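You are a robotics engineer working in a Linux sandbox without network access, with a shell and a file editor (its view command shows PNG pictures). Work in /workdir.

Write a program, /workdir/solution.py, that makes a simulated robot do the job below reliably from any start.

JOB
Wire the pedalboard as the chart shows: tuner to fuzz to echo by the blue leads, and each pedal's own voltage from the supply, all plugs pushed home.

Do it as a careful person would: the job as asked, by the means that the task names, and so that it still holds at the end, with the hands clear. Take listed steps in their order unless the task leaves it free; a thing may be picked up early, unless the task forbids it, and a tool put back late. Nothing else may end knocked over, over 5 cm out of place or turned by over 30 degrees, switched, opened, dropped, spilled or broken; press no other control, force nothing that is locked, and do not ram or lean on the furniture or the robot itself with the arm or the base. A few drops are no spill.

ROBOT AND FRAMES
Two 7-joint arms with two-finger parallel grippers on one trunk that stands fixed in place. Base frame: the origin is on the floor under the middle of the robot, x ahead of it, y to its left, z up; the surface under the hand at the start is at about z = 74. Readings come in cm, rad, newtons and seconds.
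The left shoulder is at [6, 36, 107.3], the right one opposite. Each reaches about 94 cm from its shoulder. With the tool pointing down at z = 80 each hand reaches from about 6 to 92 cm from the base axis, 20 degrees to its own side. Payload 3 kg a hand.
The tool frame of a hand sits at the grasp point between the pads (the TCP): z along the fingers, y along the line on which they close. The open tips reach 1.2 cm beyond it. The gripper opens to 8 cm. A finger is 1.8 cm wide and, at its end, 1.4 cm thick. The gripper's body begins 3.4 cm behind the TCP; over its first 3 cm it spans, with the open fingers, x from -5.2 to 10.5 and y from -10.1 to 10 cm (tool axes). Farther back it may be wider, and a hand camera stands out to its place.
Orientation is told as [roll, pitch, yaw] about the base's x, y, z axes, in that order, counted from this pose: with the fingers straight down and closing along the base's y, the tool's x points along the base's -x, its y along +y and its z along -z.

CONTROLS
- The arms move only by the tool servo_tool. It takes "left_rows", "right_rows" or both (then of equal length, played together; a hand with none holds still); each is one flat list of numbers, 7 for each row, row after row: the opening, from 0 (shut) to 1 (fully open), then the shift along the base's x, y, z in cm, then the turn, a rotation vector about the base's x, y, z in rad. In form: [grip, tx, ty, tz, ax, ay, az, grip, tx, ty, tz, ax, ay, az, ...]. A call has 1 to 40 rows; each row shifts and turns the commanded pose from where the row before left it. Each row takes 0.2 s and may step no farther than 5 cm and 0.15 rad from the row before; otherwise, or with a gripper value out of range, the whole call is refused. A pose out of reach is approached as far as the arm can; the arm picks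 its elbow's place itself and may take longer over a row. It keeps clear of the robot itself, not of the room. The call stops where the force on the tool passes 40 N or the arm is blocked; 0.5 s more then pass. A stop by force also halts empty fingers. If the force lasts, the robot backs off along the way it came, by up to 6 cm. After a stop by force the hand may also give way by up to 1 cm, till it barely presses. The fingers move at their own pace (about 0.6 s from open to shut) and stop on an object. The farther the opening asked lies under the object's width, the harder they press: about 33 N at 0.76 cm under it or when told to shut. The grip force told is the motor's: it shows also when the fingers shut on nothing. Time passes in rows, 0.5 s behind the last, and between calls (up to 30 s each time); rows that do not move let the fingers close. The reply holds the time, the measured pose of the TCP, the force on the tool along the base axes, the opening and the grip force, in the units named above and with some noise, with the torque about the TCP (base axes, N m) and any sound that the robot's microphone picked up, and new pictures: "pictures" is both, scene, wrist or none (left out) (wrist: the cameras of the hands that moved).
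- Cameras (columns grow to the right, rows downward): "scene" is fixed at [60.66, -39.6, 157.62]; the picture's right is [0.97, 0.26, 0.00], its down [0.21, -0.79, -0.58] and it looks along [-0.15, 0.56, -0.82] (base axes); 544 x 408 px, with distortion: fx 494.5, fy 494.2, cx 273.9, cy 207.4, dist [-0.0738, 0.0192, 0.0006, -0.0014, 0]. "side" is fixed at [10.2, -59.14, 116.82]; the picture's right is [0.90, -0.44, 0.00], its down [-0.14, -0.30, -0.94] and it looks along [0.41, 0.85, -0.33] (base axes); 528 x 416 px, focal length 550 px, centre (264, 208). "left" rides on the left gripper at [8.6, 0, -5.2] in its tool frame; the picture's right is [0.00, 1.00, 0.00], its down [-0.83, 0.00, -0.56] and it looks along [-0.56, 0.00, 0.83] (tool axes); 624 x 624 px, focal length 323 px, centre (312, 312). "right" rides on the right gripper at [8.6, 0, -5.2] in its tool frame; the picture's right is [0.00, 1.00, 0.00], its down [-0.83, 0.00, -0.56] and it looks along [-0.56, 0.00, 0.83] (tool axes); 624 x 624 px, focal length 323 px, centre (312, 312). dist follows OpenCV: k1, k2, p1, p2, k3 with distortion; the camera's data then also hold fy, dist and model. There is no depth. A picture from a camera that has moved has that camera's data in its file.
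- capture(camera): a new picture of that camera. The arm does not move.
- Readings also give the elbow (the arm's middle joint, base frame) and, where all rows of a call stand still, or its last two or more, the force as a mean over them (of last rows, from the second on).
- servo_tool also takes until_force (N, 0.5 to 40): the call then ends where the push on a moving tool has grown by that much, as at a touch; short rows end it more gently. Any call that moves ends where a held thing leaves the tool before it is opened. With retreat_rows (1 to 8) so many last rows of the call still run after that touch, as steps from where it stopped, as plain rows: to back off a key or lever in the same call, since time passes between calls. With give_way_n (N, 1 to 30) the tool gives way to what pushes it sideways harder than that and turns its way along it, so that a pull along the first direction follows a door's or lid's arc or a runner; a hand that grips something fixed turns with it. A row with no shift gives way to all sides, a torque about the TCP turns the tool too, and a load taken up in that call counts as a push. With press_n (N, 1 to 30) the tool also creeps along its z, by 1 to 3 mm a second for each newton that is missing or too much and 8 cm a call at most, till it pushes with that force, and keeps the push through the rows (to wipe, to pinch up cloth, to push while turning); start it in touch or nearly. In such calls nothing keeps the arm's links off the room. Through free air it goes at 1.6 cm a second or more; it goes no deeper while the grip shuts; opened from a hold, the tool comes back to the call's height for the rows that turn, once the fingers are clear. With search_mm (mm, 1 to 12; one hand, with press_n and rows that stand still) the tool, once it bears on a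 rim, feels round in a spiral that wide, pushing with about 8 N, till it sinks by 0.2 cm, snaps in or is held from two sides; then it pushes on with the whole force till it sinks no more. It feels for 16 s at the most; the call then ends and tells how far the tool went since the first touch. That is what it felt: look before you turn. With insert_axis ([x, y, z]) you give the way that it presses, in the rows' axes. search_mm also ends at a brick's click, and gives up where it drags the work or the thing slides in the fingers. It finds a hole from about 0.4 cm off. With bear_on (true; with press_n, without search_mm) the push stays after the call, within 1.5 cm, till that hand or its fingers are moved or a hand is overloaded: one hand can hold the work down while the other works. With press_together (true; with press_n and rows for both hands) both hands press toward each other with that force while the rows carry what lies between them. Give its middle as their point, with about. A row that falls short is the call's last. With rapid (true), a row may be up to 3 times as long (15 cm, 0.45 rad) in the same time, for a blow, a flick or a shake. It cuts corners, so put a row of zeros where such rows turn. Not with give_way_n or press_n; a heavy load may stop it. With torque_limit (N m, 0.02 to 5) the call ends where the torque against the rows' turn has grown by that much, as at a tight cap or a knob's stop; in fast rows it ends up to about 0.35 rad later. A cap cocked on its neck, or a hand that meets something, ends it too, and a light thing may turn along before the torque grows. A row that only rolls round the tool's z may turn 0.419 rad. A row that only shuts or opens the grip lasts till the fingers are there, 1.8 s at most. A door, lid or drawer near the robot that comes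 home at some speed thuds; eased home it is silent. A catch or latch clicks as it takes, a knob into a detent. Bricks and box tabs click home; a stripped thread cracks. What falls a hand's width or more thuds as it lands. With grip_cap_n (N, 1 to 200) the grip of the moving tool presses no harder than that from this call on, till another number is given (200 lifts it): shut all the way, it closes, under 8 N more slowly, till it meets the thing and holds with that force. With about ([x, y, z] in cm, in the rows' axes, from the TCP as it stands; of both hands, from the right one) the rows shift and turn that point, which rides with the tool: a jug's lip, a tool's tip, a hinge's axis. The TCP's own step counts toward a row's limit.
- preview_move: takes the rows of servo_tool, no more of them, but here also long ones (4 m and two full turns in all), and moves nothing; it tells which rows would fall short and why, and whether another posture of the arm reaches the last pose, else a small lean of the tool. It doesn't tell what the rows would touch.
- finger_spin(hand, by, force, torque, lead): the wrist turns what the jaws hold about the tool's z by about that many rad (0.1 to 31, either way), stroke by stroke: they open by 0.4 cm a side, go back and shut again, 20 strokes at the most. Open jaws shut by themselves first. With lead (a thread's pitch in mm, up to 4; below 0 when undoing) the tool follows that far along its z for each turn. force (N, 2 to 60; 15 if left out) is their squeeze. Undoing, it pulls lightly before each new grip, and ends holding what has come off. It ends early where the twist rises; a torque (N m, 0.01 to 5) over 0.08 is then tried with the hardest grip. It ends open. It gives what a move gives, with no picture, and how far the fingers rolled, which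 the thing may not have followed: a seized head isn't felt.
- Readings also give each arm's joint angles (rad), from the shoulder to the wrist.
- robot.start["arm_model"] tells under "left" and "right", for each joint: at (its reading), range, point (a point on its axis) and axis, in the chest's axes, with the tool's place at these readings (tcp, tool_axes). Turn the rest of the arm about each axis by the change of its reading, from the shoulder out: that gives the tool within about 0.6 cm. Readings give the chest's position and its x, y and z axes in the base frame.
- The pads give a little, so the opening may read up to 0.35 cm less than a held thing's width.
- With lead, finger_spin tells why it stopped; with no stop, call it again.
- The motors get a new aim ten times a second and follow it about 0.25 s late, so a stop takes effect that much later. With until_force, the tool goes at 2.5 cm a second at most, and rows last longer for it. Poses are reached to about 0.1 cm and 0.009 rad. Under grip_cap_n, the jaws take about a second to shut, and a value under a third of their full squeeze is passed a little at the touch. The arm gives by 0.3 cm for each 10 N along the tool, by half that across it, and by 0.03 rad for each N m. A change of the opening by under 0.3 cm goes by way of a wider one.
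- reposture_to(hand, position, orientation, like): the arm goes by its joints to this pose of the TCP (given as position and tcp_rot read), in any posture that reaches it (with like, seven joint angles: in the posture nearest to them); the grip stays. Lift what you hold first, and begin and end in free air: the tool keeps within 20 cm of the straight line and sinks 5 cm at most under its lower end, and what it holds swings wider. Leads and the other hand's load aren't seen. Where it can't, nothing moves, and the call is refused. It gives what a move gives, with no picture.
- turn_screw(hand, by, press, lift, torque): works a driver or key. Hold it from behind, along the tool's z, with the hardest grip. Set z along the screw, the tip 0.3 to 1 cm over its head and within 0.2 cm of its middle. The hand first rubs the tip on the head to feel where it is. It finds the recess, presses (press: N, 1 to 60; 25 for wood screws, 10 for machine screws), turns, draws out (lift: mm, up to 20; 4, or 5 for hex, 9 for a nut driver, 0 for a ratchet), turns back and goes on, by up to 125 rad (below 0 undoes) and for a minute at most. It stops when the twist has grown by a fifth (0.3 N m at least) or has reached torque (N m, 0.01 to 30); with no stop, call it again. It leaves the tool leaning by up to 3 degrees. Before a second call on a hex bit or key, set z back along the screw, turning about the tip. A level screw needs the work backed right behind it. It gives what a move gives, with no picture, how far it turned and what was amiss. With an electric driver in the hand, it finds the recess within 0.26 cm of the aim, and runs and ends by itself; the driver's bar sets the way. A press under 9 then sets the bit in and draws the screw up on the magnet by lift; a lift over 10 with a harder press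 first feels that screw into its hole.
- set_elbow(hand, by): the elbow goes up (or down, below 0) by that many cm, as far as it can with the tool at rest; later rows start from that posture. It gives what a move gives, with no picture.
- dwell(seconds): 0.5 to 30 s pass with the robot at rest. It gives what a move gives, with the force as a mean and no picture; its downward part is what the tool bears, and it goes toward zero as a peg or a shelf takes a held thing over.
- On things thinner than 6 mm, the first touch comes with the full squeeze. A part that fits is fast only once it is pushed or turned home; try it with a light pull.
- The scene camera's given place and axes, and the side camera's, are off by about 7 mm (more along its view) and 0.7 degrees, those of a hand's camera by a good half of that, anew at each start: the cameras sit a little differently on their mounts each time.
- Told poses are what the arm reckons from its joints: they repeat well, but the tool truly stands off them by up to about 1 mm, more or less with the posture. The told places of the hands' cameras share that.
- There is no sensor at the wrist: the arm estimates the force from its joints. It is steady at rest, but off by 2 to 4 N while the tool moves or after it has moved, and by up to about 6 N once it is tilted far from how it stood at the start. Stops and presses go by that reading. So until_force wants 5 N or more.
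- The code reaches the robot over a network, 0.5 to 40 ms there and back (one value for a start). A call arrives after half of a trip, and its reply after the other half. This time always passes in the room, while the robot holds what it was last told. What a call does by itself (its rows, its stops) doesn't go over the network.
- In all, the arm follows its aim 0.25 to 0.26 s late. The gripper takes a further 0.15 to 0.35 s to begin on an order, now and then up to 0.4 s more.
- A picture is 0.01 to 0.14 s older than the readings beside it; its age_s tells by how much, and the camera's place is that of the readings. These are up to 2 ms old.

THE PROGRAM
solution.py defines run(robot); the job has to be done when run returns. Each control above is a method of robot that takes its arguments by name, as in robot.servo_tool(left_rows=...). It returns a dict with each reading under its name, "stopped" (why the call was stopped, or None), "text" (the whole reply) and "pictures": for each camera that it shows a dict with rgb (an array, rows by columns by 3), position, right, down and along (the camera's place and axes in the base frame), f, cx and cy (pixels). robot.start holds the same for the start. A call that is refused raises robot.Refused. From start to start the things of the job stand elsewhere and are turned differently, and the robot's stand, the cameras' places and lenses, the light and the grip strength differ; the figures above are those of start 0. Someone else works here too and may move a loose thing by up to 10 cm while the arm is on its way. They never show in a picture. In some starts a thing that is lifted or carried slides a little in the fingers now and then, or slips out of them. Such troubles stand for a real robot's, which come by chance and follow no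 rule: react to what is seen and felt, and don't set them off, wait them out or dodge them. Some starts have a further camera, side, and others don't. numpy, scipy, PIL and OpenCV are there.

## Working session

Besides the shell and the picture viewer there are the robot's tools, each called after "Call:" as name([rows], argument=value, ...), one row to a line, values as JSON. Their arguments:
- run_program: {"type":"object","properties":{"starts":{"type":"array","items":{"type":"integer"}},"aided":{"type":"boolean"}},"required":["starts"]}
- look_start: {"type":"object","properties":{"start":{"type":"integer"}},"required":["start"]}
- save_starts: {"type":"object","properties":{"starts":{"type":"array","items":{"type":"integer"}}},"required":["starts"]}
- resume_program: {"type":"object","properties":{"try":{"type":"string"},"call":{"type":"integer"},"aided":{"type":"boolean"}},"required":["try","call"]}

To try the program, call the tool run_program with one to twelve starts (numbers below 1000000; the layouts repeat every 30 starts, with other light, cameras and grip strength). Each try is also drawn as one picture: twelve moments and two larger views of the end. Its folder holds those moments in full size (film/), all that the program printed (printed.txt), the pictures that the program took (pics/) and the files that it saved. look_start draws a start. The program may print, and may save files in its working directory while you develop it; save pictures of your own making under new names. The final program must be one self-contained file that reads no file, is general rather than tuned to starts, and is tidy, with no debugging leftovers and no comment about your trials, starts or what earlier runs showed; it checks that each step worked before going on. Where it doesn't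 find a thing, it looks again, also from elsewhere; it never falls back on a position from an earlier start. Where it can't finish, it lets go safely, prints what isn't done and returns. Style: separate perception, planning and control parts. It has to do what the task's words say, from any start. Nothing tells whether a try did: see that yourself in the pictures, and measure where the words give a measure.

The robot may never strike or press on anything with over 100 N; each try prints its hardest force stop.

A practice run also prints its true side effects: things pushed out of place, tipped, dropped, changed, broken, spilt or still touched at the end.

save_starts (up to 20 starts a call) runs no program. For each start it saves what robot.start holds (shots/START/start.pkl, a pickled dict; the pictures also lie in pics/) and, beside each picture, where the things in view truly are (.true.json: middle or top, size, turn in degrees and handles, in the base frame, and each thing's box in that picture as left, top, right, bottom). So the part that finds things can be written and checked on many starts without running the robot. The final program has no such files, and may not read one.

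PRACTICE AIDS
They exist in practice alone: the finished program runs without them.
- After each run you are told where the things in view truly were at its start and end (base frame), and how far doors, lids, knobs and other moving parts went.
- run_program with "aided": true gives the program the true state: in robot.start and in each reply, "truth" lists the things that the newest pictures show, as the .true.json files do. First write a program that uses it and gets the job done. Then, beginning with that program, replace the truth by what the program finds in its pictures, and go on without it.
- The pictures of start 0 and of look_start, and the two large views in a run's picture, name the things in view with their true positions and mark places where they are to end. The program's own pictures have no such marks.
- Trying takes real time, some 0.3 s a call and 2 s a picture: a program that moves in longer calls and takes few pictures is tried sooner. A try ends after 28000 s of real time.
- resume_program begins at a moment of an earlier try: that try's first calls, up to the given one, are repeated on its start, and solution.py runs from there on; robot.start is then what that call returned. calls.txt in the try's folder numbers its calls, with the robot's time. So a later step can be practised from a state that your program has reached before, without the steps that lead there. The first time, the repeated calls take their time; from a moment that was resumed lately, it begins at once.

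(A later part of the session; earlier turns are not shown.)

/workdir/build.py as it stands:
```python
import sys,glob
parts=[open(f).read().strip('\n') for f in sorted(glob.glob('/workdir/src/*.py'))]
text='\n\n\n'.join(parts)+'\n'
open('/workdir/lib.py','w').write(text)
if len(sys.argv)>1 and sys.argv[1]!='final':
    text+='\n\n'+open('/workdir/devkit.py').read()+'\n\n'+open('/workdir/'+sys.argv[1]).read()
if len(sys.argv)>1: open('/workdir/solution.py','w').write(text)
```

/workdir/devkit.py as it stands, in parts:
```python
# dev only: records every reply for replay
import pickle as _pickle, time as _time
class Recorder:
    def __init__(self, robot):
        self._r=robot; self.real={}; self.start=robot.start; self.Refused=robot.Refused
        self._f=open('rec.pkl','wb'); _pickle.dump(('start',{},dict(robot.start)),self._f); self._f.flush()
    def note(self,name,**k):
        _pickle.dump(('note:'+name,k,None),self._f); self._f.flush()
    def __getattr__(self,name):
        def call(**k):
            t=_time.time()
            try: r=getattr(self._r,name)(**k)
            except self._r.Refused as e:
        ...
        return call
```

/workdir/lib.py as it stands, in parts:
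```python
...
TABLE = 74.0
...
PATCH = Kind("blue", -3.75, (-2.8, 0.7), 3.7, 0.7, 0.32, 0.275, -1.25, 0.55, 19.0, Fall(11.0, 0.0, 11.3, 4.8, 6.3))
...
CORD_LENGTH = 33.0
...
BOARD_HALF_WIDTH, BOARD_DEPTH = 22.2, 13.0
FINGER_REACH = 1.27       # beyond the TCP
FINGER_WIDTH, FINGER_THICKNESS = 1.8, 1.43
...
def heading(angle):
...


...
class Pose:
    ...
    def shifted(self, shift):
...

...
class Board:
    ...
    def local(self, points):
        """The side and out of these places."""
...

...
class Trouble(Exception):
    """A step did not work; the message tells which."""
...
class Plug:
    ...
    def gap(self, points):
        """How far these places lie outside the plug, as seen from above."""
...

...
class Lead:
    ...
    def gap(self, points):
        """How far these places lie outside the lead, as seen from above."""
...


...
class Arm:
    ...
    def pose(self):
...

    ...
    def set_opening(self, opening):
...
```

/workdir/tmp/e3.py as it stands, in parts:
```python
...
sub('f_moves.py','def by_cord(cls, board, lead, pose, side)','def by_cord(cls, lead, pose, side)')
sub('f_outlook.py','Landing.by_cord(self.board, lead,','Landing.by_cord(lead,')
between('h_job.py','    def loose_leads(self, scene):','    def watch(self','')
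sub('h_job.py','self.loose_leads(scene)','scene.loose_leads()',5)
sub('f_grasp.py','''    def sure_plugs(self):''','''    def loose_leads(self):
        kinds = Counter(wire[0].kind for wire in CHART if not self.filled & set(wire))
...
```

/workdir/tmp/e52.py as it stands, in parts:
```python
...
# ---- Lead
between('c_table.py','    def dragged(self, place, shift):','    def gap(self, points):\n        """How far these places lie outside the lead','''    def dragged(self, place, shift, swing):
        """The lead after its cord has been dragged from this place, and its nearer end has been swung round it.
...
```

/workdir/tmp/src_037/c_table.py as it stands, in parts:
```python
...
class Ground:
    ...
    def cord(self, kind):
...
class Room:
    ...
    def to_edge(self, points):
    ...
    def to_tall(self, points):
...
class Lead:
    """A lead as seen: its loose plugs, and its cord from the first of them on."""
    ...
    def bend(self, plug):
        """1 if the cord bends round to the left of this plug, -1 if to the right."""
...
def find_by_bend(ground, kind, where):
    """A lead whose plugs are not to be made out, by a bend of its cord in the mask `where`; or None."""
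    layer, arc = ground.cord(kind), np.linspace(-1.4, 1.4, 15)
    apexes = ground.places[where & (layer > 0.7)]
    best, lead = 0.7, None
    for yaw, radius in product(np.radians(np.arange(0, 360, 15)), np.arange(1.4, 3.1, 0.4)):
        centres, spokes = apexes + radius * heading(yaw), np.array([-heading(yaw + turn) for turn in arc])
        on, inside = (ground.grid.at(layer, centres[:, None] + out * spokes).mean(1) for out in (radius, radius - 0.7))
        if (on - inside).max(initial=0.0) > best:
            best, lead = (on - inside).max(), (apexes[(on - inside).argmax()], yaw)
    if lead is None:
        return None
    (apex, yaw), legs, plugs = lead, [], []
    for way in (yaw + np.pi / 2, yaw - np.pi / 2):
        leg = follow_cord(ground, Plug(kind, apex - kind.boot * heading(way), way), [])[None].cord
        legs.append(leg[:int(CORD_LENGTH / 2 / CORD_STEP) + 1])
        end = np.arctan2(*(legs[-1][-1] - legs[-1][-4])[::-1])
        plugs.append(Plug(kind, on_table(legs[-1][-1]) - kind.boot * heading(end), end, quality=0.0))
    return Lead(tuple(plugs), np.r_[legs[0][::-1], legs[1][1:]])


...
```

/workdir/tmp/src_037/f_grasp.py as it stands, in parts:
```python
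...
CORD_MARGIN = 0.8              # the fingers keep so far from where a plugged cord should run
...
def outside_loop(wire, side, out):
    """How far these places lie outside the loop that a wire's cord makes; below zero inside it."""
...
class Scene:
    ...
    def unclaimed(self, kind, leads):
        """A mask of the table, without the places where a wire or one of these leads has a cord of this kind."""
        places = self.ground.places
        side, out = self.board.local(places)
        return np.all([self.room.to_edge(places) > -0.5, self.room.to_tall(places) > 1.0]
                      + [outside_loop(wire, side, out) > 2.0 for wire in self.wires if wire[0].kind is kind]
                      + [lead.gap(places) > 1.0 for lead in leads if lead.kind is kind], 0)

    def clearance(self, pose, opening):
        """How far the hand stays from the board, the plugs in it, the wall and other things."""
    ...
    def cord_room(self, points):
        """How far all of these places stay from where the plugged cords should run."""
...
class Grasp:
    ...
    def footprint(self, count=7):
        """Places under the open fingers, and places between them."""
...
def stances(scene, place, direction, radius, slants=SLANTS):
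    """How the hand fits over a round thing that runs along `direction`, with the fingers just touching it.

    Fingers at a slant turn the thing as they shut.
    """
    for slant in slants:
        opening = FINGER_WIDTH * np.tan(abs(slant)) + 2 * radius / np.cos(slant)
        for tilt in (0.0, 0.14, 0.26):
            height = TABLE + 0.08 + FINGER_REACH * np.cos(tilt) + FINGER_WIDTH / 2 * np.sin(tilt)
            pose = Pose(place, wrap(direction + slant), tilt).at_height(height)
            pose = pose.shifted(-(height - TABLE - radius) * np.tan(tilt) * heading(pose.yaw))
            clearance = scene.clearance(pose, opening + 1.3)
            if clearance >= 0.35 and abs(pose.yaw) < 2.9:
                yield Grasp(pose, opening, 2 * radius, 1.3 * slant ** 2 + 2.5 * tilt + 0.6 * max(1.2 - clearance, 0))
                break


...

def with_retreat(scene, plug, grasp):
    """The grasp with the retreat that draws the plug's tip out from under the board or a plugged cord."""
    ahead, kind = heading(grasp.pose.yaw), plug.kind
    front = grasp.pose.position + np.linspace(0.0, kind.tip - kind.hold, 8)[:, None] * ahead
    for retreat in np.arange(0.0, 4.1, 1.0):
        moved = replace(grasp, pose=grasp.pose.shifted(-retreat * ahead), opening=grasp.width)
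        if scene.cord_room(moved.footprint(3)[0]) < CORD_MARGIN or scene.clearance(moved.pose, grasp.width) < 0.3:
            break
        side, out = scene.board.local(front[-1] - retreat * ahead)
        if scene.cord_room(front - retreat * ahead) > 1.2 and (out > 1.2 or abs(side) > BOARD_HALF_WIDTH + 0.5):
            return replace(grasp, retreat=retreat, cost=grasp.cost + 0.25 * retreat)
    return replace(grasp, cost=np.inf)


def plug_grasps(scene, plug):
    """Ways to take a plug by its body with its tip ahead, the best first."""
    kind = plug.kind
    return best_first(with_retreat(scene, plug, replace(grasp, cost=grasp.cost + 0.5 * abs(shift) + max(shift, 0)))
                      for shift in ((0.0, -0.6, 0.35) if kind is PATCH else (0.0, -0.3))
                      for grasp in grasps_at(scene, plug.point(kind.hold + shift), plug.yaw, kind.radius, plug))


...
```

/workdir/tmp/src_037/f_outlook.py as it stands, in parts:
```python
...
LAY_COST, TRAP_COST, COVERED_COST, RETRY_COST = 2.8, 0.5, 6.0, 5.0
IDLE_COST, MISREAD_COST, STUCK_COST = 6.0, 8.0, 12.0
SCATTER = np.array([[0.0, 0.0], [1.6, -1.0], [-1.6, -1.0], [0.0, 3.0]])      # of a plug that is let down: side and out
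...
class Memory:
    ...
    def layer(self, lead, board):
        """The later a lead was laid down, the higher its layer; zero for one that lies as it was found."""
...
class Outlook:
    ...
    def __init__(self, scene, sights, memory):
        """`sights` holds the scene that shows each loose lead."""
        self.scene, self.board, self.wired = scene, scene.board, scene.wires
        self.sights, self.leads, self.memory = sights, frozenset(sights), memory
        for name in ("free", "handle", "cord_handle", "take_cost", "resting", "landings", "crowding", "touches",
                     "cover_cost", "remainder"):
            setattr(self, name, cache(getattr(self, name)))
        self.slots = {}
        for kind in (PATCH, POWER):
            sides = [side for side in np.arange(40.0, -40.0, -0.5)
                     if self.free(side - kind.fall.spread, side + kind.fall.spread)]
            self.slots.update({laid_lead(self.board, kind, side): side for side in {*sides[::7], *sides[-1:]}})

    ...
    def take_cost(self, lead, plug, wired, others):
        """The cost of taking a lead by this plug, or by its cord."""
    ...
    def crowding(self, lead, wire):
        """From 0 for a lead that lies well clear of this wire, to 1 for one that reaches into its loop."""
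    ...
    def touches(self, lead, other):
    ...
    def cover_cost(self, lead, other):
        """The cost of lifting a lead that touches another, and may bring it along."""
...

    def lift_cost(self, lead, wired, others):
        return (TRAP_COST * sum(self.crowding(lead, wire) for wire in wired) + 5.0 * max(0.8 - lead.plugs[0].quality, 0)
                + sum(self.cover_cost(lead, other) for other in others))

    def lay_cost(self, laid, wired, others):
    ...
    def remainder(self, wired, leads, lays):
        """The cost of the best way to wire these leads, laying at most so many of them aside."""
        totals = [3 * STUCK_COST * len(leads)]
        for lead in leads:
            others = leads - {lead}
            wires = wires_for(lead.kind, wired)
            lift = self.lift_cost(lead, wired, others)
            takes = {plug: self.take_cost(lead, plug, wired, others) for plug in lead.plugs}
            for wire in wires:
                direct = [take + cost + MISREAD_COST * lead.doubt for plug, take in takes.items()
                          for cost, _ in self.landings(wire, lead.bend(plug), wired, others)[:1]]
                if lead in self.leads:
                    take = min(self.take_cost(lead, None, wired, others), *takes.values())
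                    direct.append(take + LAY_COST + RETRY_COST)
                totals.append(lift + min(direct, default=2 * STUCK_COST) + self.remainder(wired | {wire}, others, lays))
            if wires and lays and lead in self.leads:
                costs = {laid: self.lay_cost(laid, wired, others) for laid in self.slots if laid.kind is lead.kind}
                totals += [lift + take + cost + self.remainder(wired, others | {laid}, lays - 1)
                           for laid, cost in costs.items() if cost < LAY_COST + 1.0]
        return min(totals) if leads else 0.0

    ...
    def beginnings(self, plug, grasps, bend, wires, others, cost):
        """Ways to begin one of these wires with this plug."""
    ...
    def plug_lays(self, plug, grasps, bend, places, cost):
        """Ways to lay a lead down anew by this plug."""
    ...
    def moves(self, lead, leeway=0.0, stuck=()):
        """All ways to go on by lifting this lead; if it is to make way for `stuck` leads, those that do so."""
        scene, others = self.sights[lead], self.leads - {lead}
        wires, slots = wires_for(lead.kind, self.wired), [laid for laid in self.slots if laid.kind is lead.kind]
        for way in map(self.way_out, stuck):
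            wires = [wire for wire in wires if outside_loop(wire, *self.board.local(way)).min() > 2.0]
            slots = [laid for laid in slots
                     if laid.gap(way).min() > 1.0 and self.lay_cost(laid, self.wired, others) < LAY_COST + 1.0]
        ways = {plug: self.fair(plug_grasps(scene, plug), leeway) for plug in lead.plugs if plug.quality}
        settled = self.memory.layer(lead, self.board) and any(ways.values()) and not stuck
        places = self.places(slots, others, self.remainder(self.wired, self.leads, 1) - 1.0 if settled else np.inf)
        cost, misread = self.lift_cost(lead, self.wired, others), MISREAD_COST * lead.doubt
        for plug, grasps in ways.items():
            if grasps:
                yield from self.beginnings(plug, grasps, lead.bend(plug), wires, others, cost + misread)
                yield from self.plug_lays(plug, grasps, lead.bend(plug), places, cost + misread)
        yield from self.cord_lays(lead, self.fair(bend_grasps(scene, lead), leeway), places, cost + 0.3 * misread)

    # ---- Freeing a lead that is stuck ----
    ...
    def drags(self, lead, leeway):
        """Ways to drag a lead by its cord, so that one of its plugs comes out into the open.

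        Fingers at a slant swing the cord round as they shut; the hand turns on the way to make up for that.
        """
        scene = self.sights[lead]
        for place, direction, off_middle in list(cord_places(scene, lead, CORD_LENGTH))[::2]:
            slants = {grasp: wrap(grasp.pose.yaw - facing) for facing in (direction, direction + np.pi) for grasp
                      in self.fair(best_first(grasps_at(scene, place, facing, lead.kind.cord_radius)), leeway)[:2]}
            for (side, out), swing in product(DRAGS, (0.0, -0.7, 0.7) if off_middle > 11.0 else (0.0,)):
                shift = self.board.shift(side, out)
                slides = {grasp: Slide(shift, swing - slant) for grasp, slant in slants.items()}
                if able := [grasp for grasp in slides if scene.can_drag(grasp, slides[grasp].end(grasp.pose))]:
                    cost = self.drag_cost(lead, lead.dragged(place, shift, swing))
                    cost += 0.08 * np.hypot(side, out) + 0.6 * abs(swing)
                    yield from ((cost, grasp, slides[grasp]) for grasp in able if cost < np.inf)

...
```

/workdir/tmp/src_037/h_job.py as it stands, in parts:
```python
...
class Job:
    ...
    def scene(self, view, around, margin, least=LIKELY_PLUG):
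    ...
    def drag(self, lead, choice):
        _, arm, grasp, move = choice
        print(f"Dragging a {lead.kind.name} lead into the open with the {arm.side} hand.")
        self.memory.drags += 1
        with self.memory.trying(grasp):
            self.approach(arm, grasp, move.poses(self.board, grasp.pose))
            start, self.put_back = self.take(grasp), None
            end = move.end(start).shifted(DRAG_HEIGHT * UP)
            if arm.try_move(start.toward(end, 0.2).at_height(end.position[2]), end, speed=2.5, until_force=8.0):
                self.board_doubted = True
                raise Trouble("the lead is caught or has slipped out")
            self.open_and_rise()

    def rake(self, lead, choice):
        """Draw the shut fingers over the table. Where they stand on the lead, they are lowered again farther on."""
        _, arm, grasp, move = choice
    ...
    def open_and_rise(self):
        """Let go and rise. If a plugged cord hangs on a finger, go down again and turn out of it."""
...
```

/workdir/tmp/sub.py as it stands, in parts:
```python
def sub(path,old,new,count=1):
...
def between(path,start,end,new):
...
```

View /workdir/tmp/a.png

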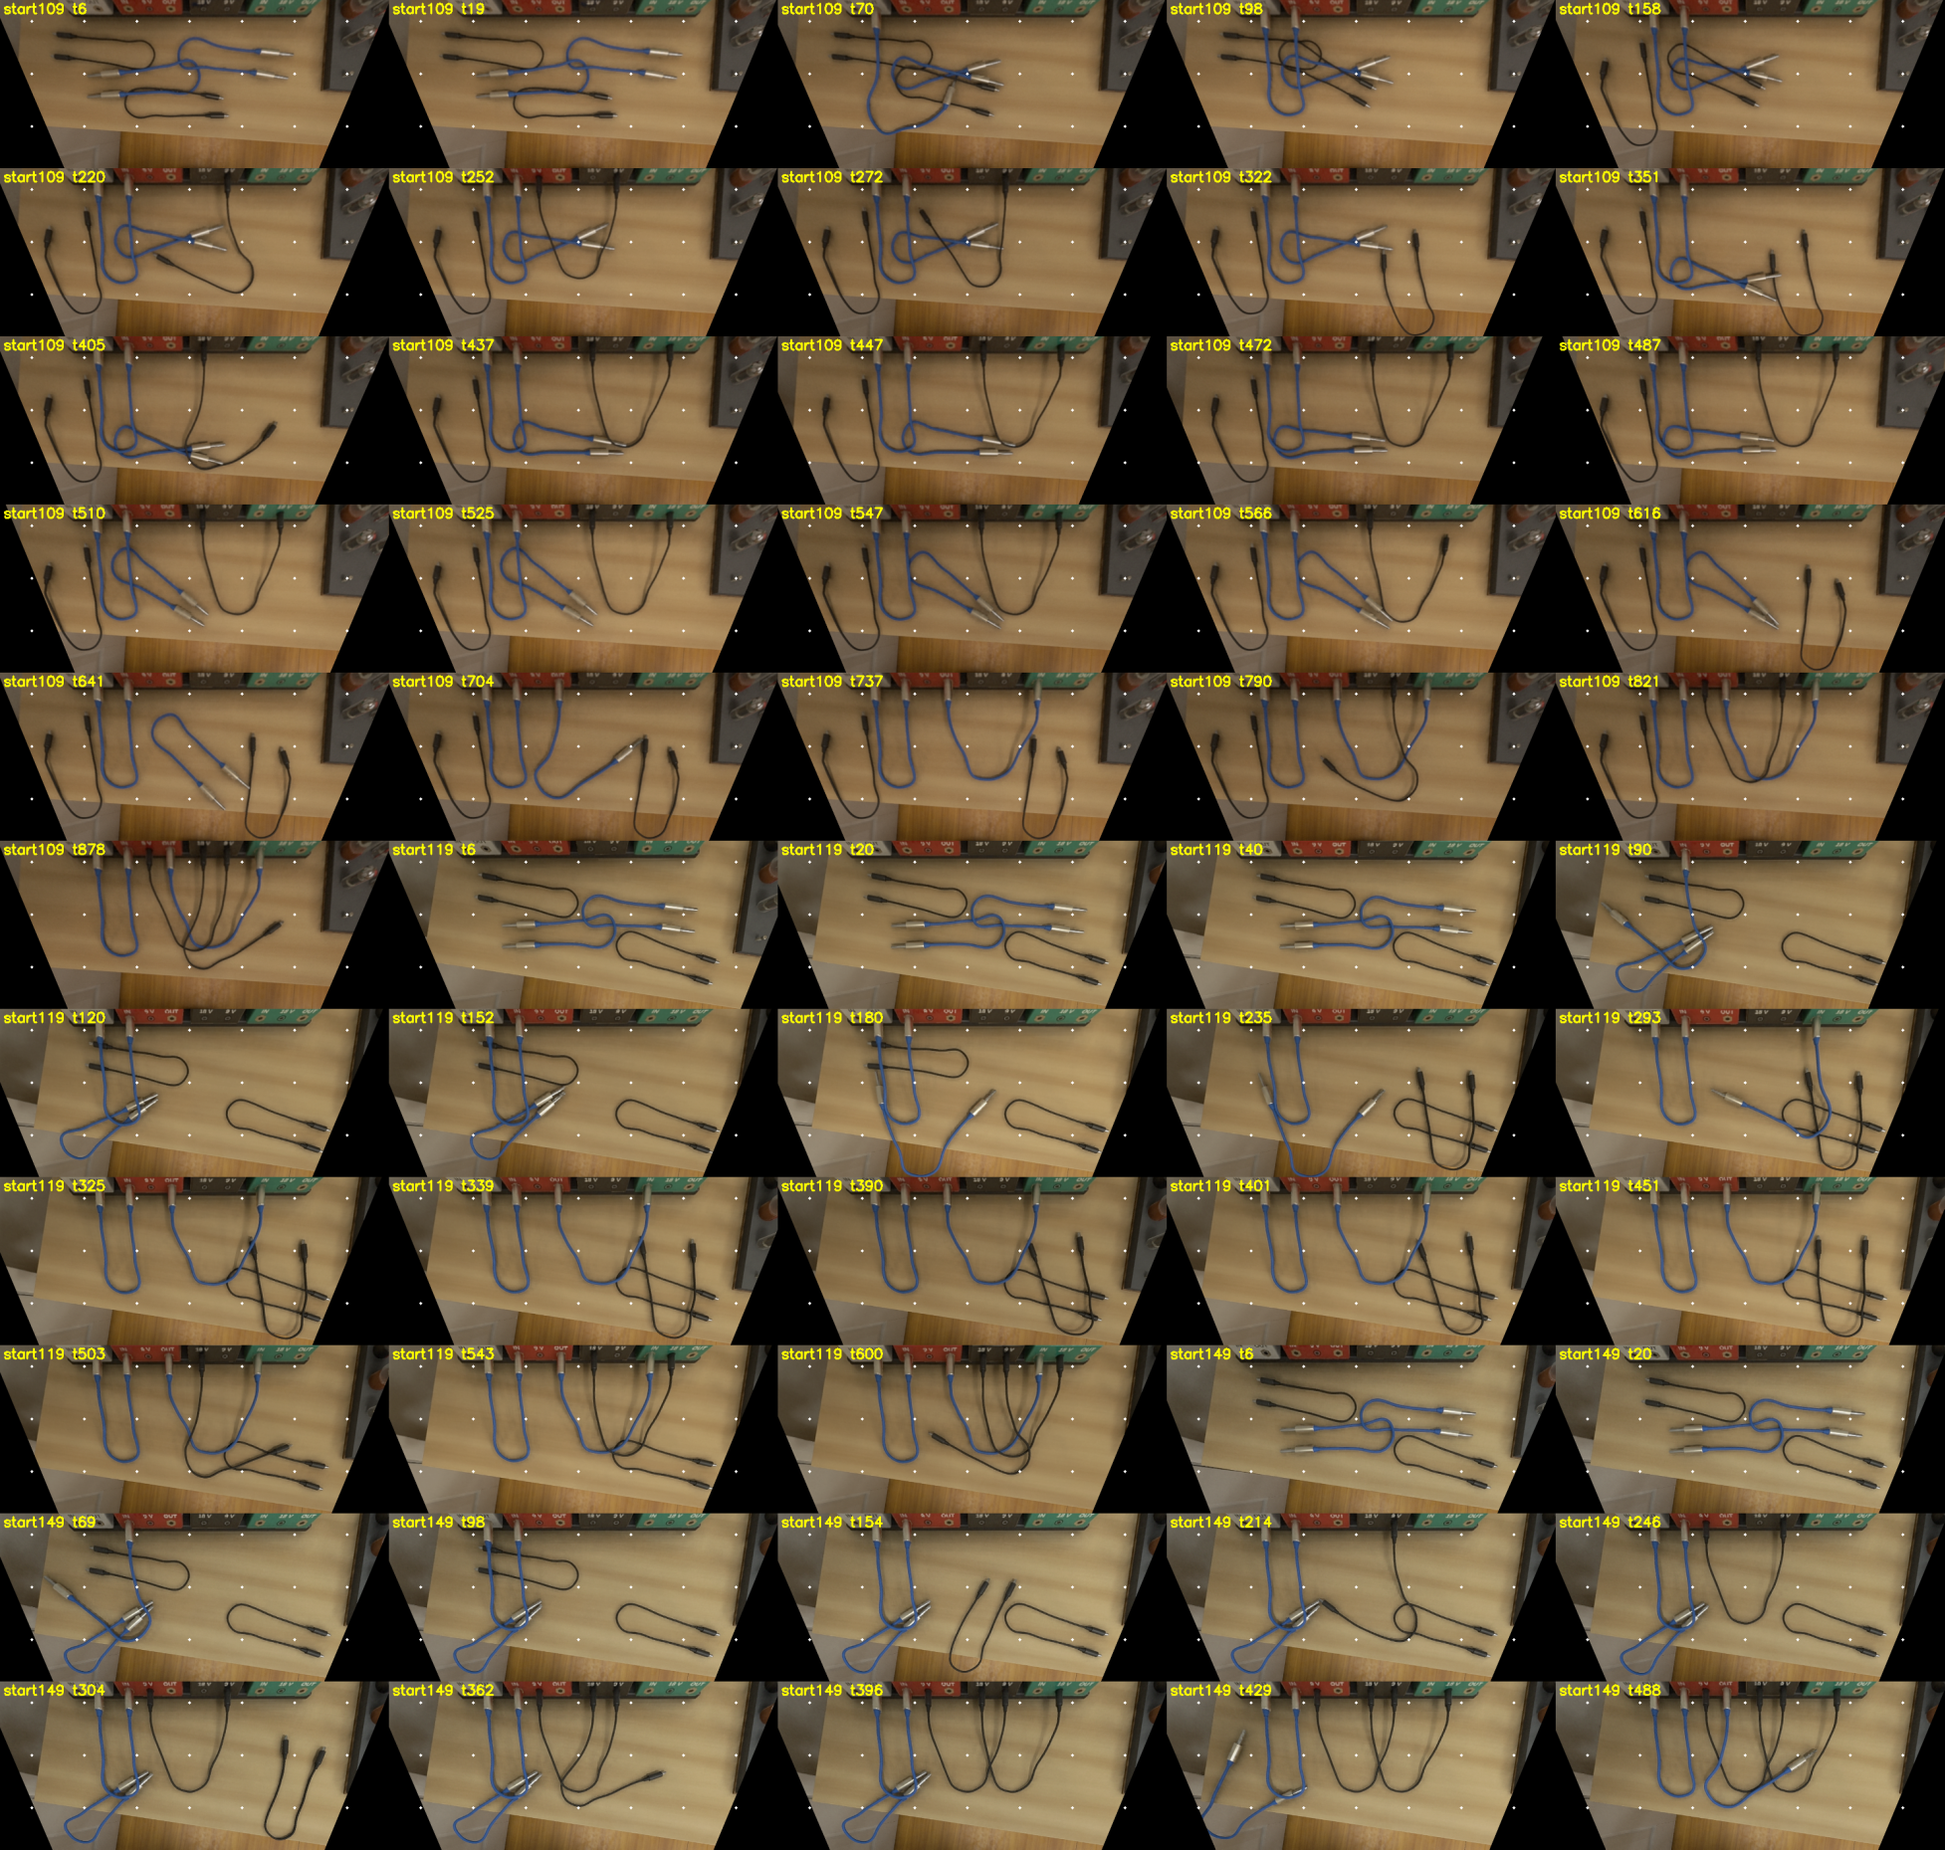

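```bash
cd /workdir && cat > tmp/e38.py <<'EOF'
import sys; sys.path.insert(0,'/workdir/tmp')
from sub import *
# 1
sub('h_job.py','''                raise Trouble("the lead is caught or has slipped out")
            self.open_and_rise()

    def rake''','''                raise Trouble("the lead is caught or has slipped out")
            arm.set_opening(grasp.opening + 1.0)
            self.open_and_rise()

    def rake''')
sub('f_outlook.py','''                    cost += 0.08 * np.hypot(side, out) + 0.6 * abs(swing)
''','''                    cost += (0.08 * np.hypot(side, out) + 0.6 * abs(swing)
                             + np.interp(scene.room.to_edge(place + shift), [1.0, 6.0], [1.5, 0.0]))
''')
# 2
sub('f_grasp.py','''    for slant in slants:
        opening = FINGER_WIDTH * np.tan(abs(slant)) + 2 * radius / np.cos(slant)
''','''    lowest = TABLE + np.interp(radius, [0.3, 0.5], [0.08, 0.2])
    for slant in slants:
        opening = FINGER_WIDTH * np.tan(abs(slant)) + 2 * radius / np.cos(slant)
''')
sub('f_grasp.py','height = TABLE + 0.08 + FINGER_REACH','height = lowest + FINGER_REACH')
# 3
sub('c_table.py','''    return Lead(tuple(plugs), np.r_[legs[0][::-1], legs[1][1:]])
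''','''    cord = np.r_[legs[0][::-1], legs[1][1:]]
    return Lead(tuple(plugs), cord) if np.linalg.norm(cord[0] - cord[-1]) < CORD_LENGTH / 2.5 else None
''')
sub('f_grasp.py','''        side, out = self.board.local(places)
        return np.all([self.room.to_edge(places) > -0.5, self.room.to_tall(places) > 1.0]
                      + [outside_loop(wire, side, out) > 2.0 for wire''','''        side, out = self.board.local(places)
        margin = np.interp(out, [5.0, 12.0], [5.0, 2.0])       # a raised cord is seen off its place
        return np.all([self.room.to_edge(places) > -0.5, self.room.to_tall(places) > 1.0]
                      + [outside_loop(wire, side, out) > margin for wire''')
# 5
sub('f_outlook.py','IDLE_COST, MISREAD_COST, STUCK_COST = 6.0, 8.0, 12.0','IDLE_COST, HOOK_COST, MISREAD_COST, STUCK_COST = 6.0, 8.0, 8.0, 12.0')
sub('f_outlook.py','''    def lift_cost(self, lead, wired, others):
        return (TRAP_COST * sum(self.crowding(lead, wire) for wire in wired) + 5.0 * max(0.8 - lead.plugs[0].quality, 0)
                + sum(self.cover_cost(lead, other) for other in others))
''','''    def hooked(self, lead, others):
        """Whether a stiff lead was found across its like. It drags that along unless it is lifted by its bend."""
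        found = [each for each in (lead, *others)
                 if each.kind is PATCH and each in self.leads and not self.memory.layer(each, self.board)]
        return len(found) == 2 and lead in found and self.touches(*found)

    def lift_cost(self, lead, wired, others):
        trap = TRAP_COST + 0.5 * HOOK_COST * self.hooked(lead, others)
        return (trap * sum(self.crowding(lead, wire) for wire in wired) + 5.0 * max(0.8 - lead.plugs[0].quality, 0)
                + sum(self.cover_cost(lead, other) for other in others))
''')
sub('f_outlook.py','''            lift = self.lift_cost(lead, wired, others)
            takes = {plug: self.take_cost(lead, plug, wired, others) for plug in lead.plugs}
''','''            lift, hook = self.lift_cost(lead, wired, others), HOOK_COST * self.hooked(lead, others)
            takes = {plug: hook + self.take_cost(lead, plug, wired, others) for plug in lead.plugs}
''')
sub('f_outlook.py','''        cost, misread = self.lift_cost(lead, self.wired, others), MISREAD_COST * lead.doubt
        for plug, grasps in ways.items():
            if grasps:
                yield from self.beginnings(plug, grasps, lead.bend(plug), wires, others, cost + misread)
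                yield from self.plug_lays(plug, grasps, lead.bend(plug), places, cost + misread)
''','''        cost, misread = self.lift_cost(lead, self.wired, others), MISREAD_COST * lead.doubt
        by_plug = cost + misread + HOOK_COST * self.hooked(lead, others)
        for plug, grasps in ways.items():
            if grasps:
                yield from self.beginnings(plug, grasps, lead.bend(plug), wires, others, by_plug)
                yield from self.plug_lays(plug, grasps, lead.bend(plug), places, by_plug)
''')
sub('f_outlook.py','''"cover_cost", "remainder"):''','''"cover_cost", "hooked", "remainder"):''')
EOF
python tmp/e38.py && python build.py && python t13.py 19 29 0 037_start139:20 037_start149:20 036_start109:19 036_start119:20
```

```text
19 a2a2u2u2 L27 R-20 l 9.9 CORD0.6 2,6 c1.0>LAY land -14 6s | A-1(16,14)[0.0 0.0 1.8] C-1(-4,14)[0.0 0.5 0.5] B-1(-11,9)[0.0 0.0 0.3] D-1(24,7)[0.2 0.8 0.1]
29 a2a2u2u2 L22 R-25 l 12.0 CORD0.6 -2,7 c1.5>LAY land -17 7s | lay(U0,8)>19[0.1 0.0] B+1(11,12)[0.0 0.0 0.1] C+1(16,9)[0.0 0.0 0.1] A+1(-21,9)[1.1 0.5 0.5] D-1(-25,18)[0.0 0.3 0.1]
0 u2u2a2a2 L20 R-25 l 6.9 CORD0.6 -6,10 c0.7>LAY land -24 6s | B+1(13,17)[0.0 0.0 0.4] C+1(-17,15)[0.0 0.3 0.9] D-1(8,12)[0.5 1.0 0.1] A+1(-26,9)[0.1 0.0 0.1]
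037_start139:20 a2a2u2u2 L27 R-20 l 12.1 CORD0.6 2,5 c1.2>LAY land -14 6s | lay(24,7)>24[0.2 0.0] A-1(16,14)[0.0 0.0 1.8] C-1(-4,14)[0.0 0.5 0.5] B-1(-11,9)[0.0 0.0 0.3] D-1(26,9)[0.0 0.0 0.1]
037_start149:20 a2a2u2u2 L22 R-24 l 12.3 CORD0.4 0,7 c1.0>LAY land 21 7s | B+1(11,12)[0.0 1.8 0.5] C+1(19,9)[0.0 0.0 0.1] A+1(-19,13)[0.4 1.0 0.5] D-1(-25,18)[0.0 0.3 0.1]
036_start109:19 a2u2u2a2 L27 R-20 l 10.1 CORD0.6 2,6 c0.8>LAY land -14 lean 6s | A-1(16,14)[0.0 0.0 1.9] C-1(-4,14)[0.0 0.5 0.5] B-1(-11,9)[0.0 0.0 0.3] D-1(24,7)[0.2 0.8 0.1]
036_start119:20 a2a2u2u2 L22 R-24 l 11.8 CORD0.6 -1,8 c1.6>LAY land -16 6s | lay(U0,8)>18[0.1 0.0] B+1(11,12)[0.0 0.0 0.1] C+1(16,9)[0.0 0.0 0.1] A+1(-18,9)[0.0 0.6 0.5] D-1(-25,19)[0.0 0.3 0.1]
```

```bash
cd /workdir && cat > tmp/e39.py <<'EOF'
import sys; sys.path.insert(0,'/workdir/tmp')
from sub import *
between('f_grasp.py','def with_retreat','def plug_grasps','''def with_retreat(scene, plug, grasp):
    """The grasp with the retreat that draws the plug's tip out from under the board or another lead."""
    ahead, kind = heading(grasp.pose.yaw), plug.kind
    options = [replace(grasp, cost=np.inf)]
    for retreat in np.arange(0.0, 4.1, 1.0):
        moved = replace(grasp, pose=grasp.pose.shifted(-retreat * ahead), opening=grasp.width)
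        if scene.cord_room(moved.footprint(3)[0]) < CORD_MARGIN or scene.clearance(moved.pose, grasp.width) < 0.3:
            break
        front = moved.pose.position + np.linspace(0.0, kind.tip - kind.hold, 8)[:, None] * ahead
        side, out = scene.board.local(front[-1])
        if scene.cord_room(front) > 1.2 and (out > 1.2 or abs(side) > BOARD_HALF_WIDTH + 0.5):
            touches = any(other.gap(front[4:]).min() < 0.5 for other in scene.others)
            options.append(replace(grasp, retreat=retreat, cost=grasp.cost + 0.25 * retreat + 0.8 * touches))
            if not touches:
                break
    return min(options, key=lambda option: option.cost)


''')
EOF
python tmp/e39.py && python build.py && time python t13.py > tmp/plan_38.txt; diff <(cut -c1-75 tmp/plan_new.txt | sed 's/ [0-9]*s |.*//') <(cut -c1-75 tmp/plan_38.txt| sed 's/ [0-9]*s |.*//')
```

```text
20,21c20,21
< 19 a2a2u2u2 L27 R-20 l 9.2 blue 15,14 c0.2>tuner out land 7
< 20 a2u2a2u2 L22 R-25 l 6.2 blue -11,9 c1.6>echo in land -3
---
> 19 a2a2u2u2 L27 R-20 l 9.9 CORD0.6 2,6 c1.0>LAY land -14
> 20 a2u2a2u2 L22 R-25 l 6.3 blue -11,9 c1.6>echo in land -3
26c26
< 25 a2a2u2u2 L21 R-25 l 9.2 CORD0.6 1,6 c3.2>LAY land -23 lean
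---
> 25 a2a2u2u2 L21 R-25 r 7.4 CORD0.6 1,7 c0.5>LAY land -21
30c30
< 29 a2a2u2u2 L22 R-25 l 8.7 CORD0.4 0,6 c1.2>LAY land 21
---
> 29 a2a2u2u2 L22 R-25 l 12.0 CORD0.6 -2,7 c1.5>LAY land -17
real	2m12.417s
user	4m17.444s
sys	0m0.550s
```

```bash
cd /workdir && cp -r src tmp/src_038 && python build.py dev.py && awk 'length>120' lib.py | head
```

```text
(no output)
```

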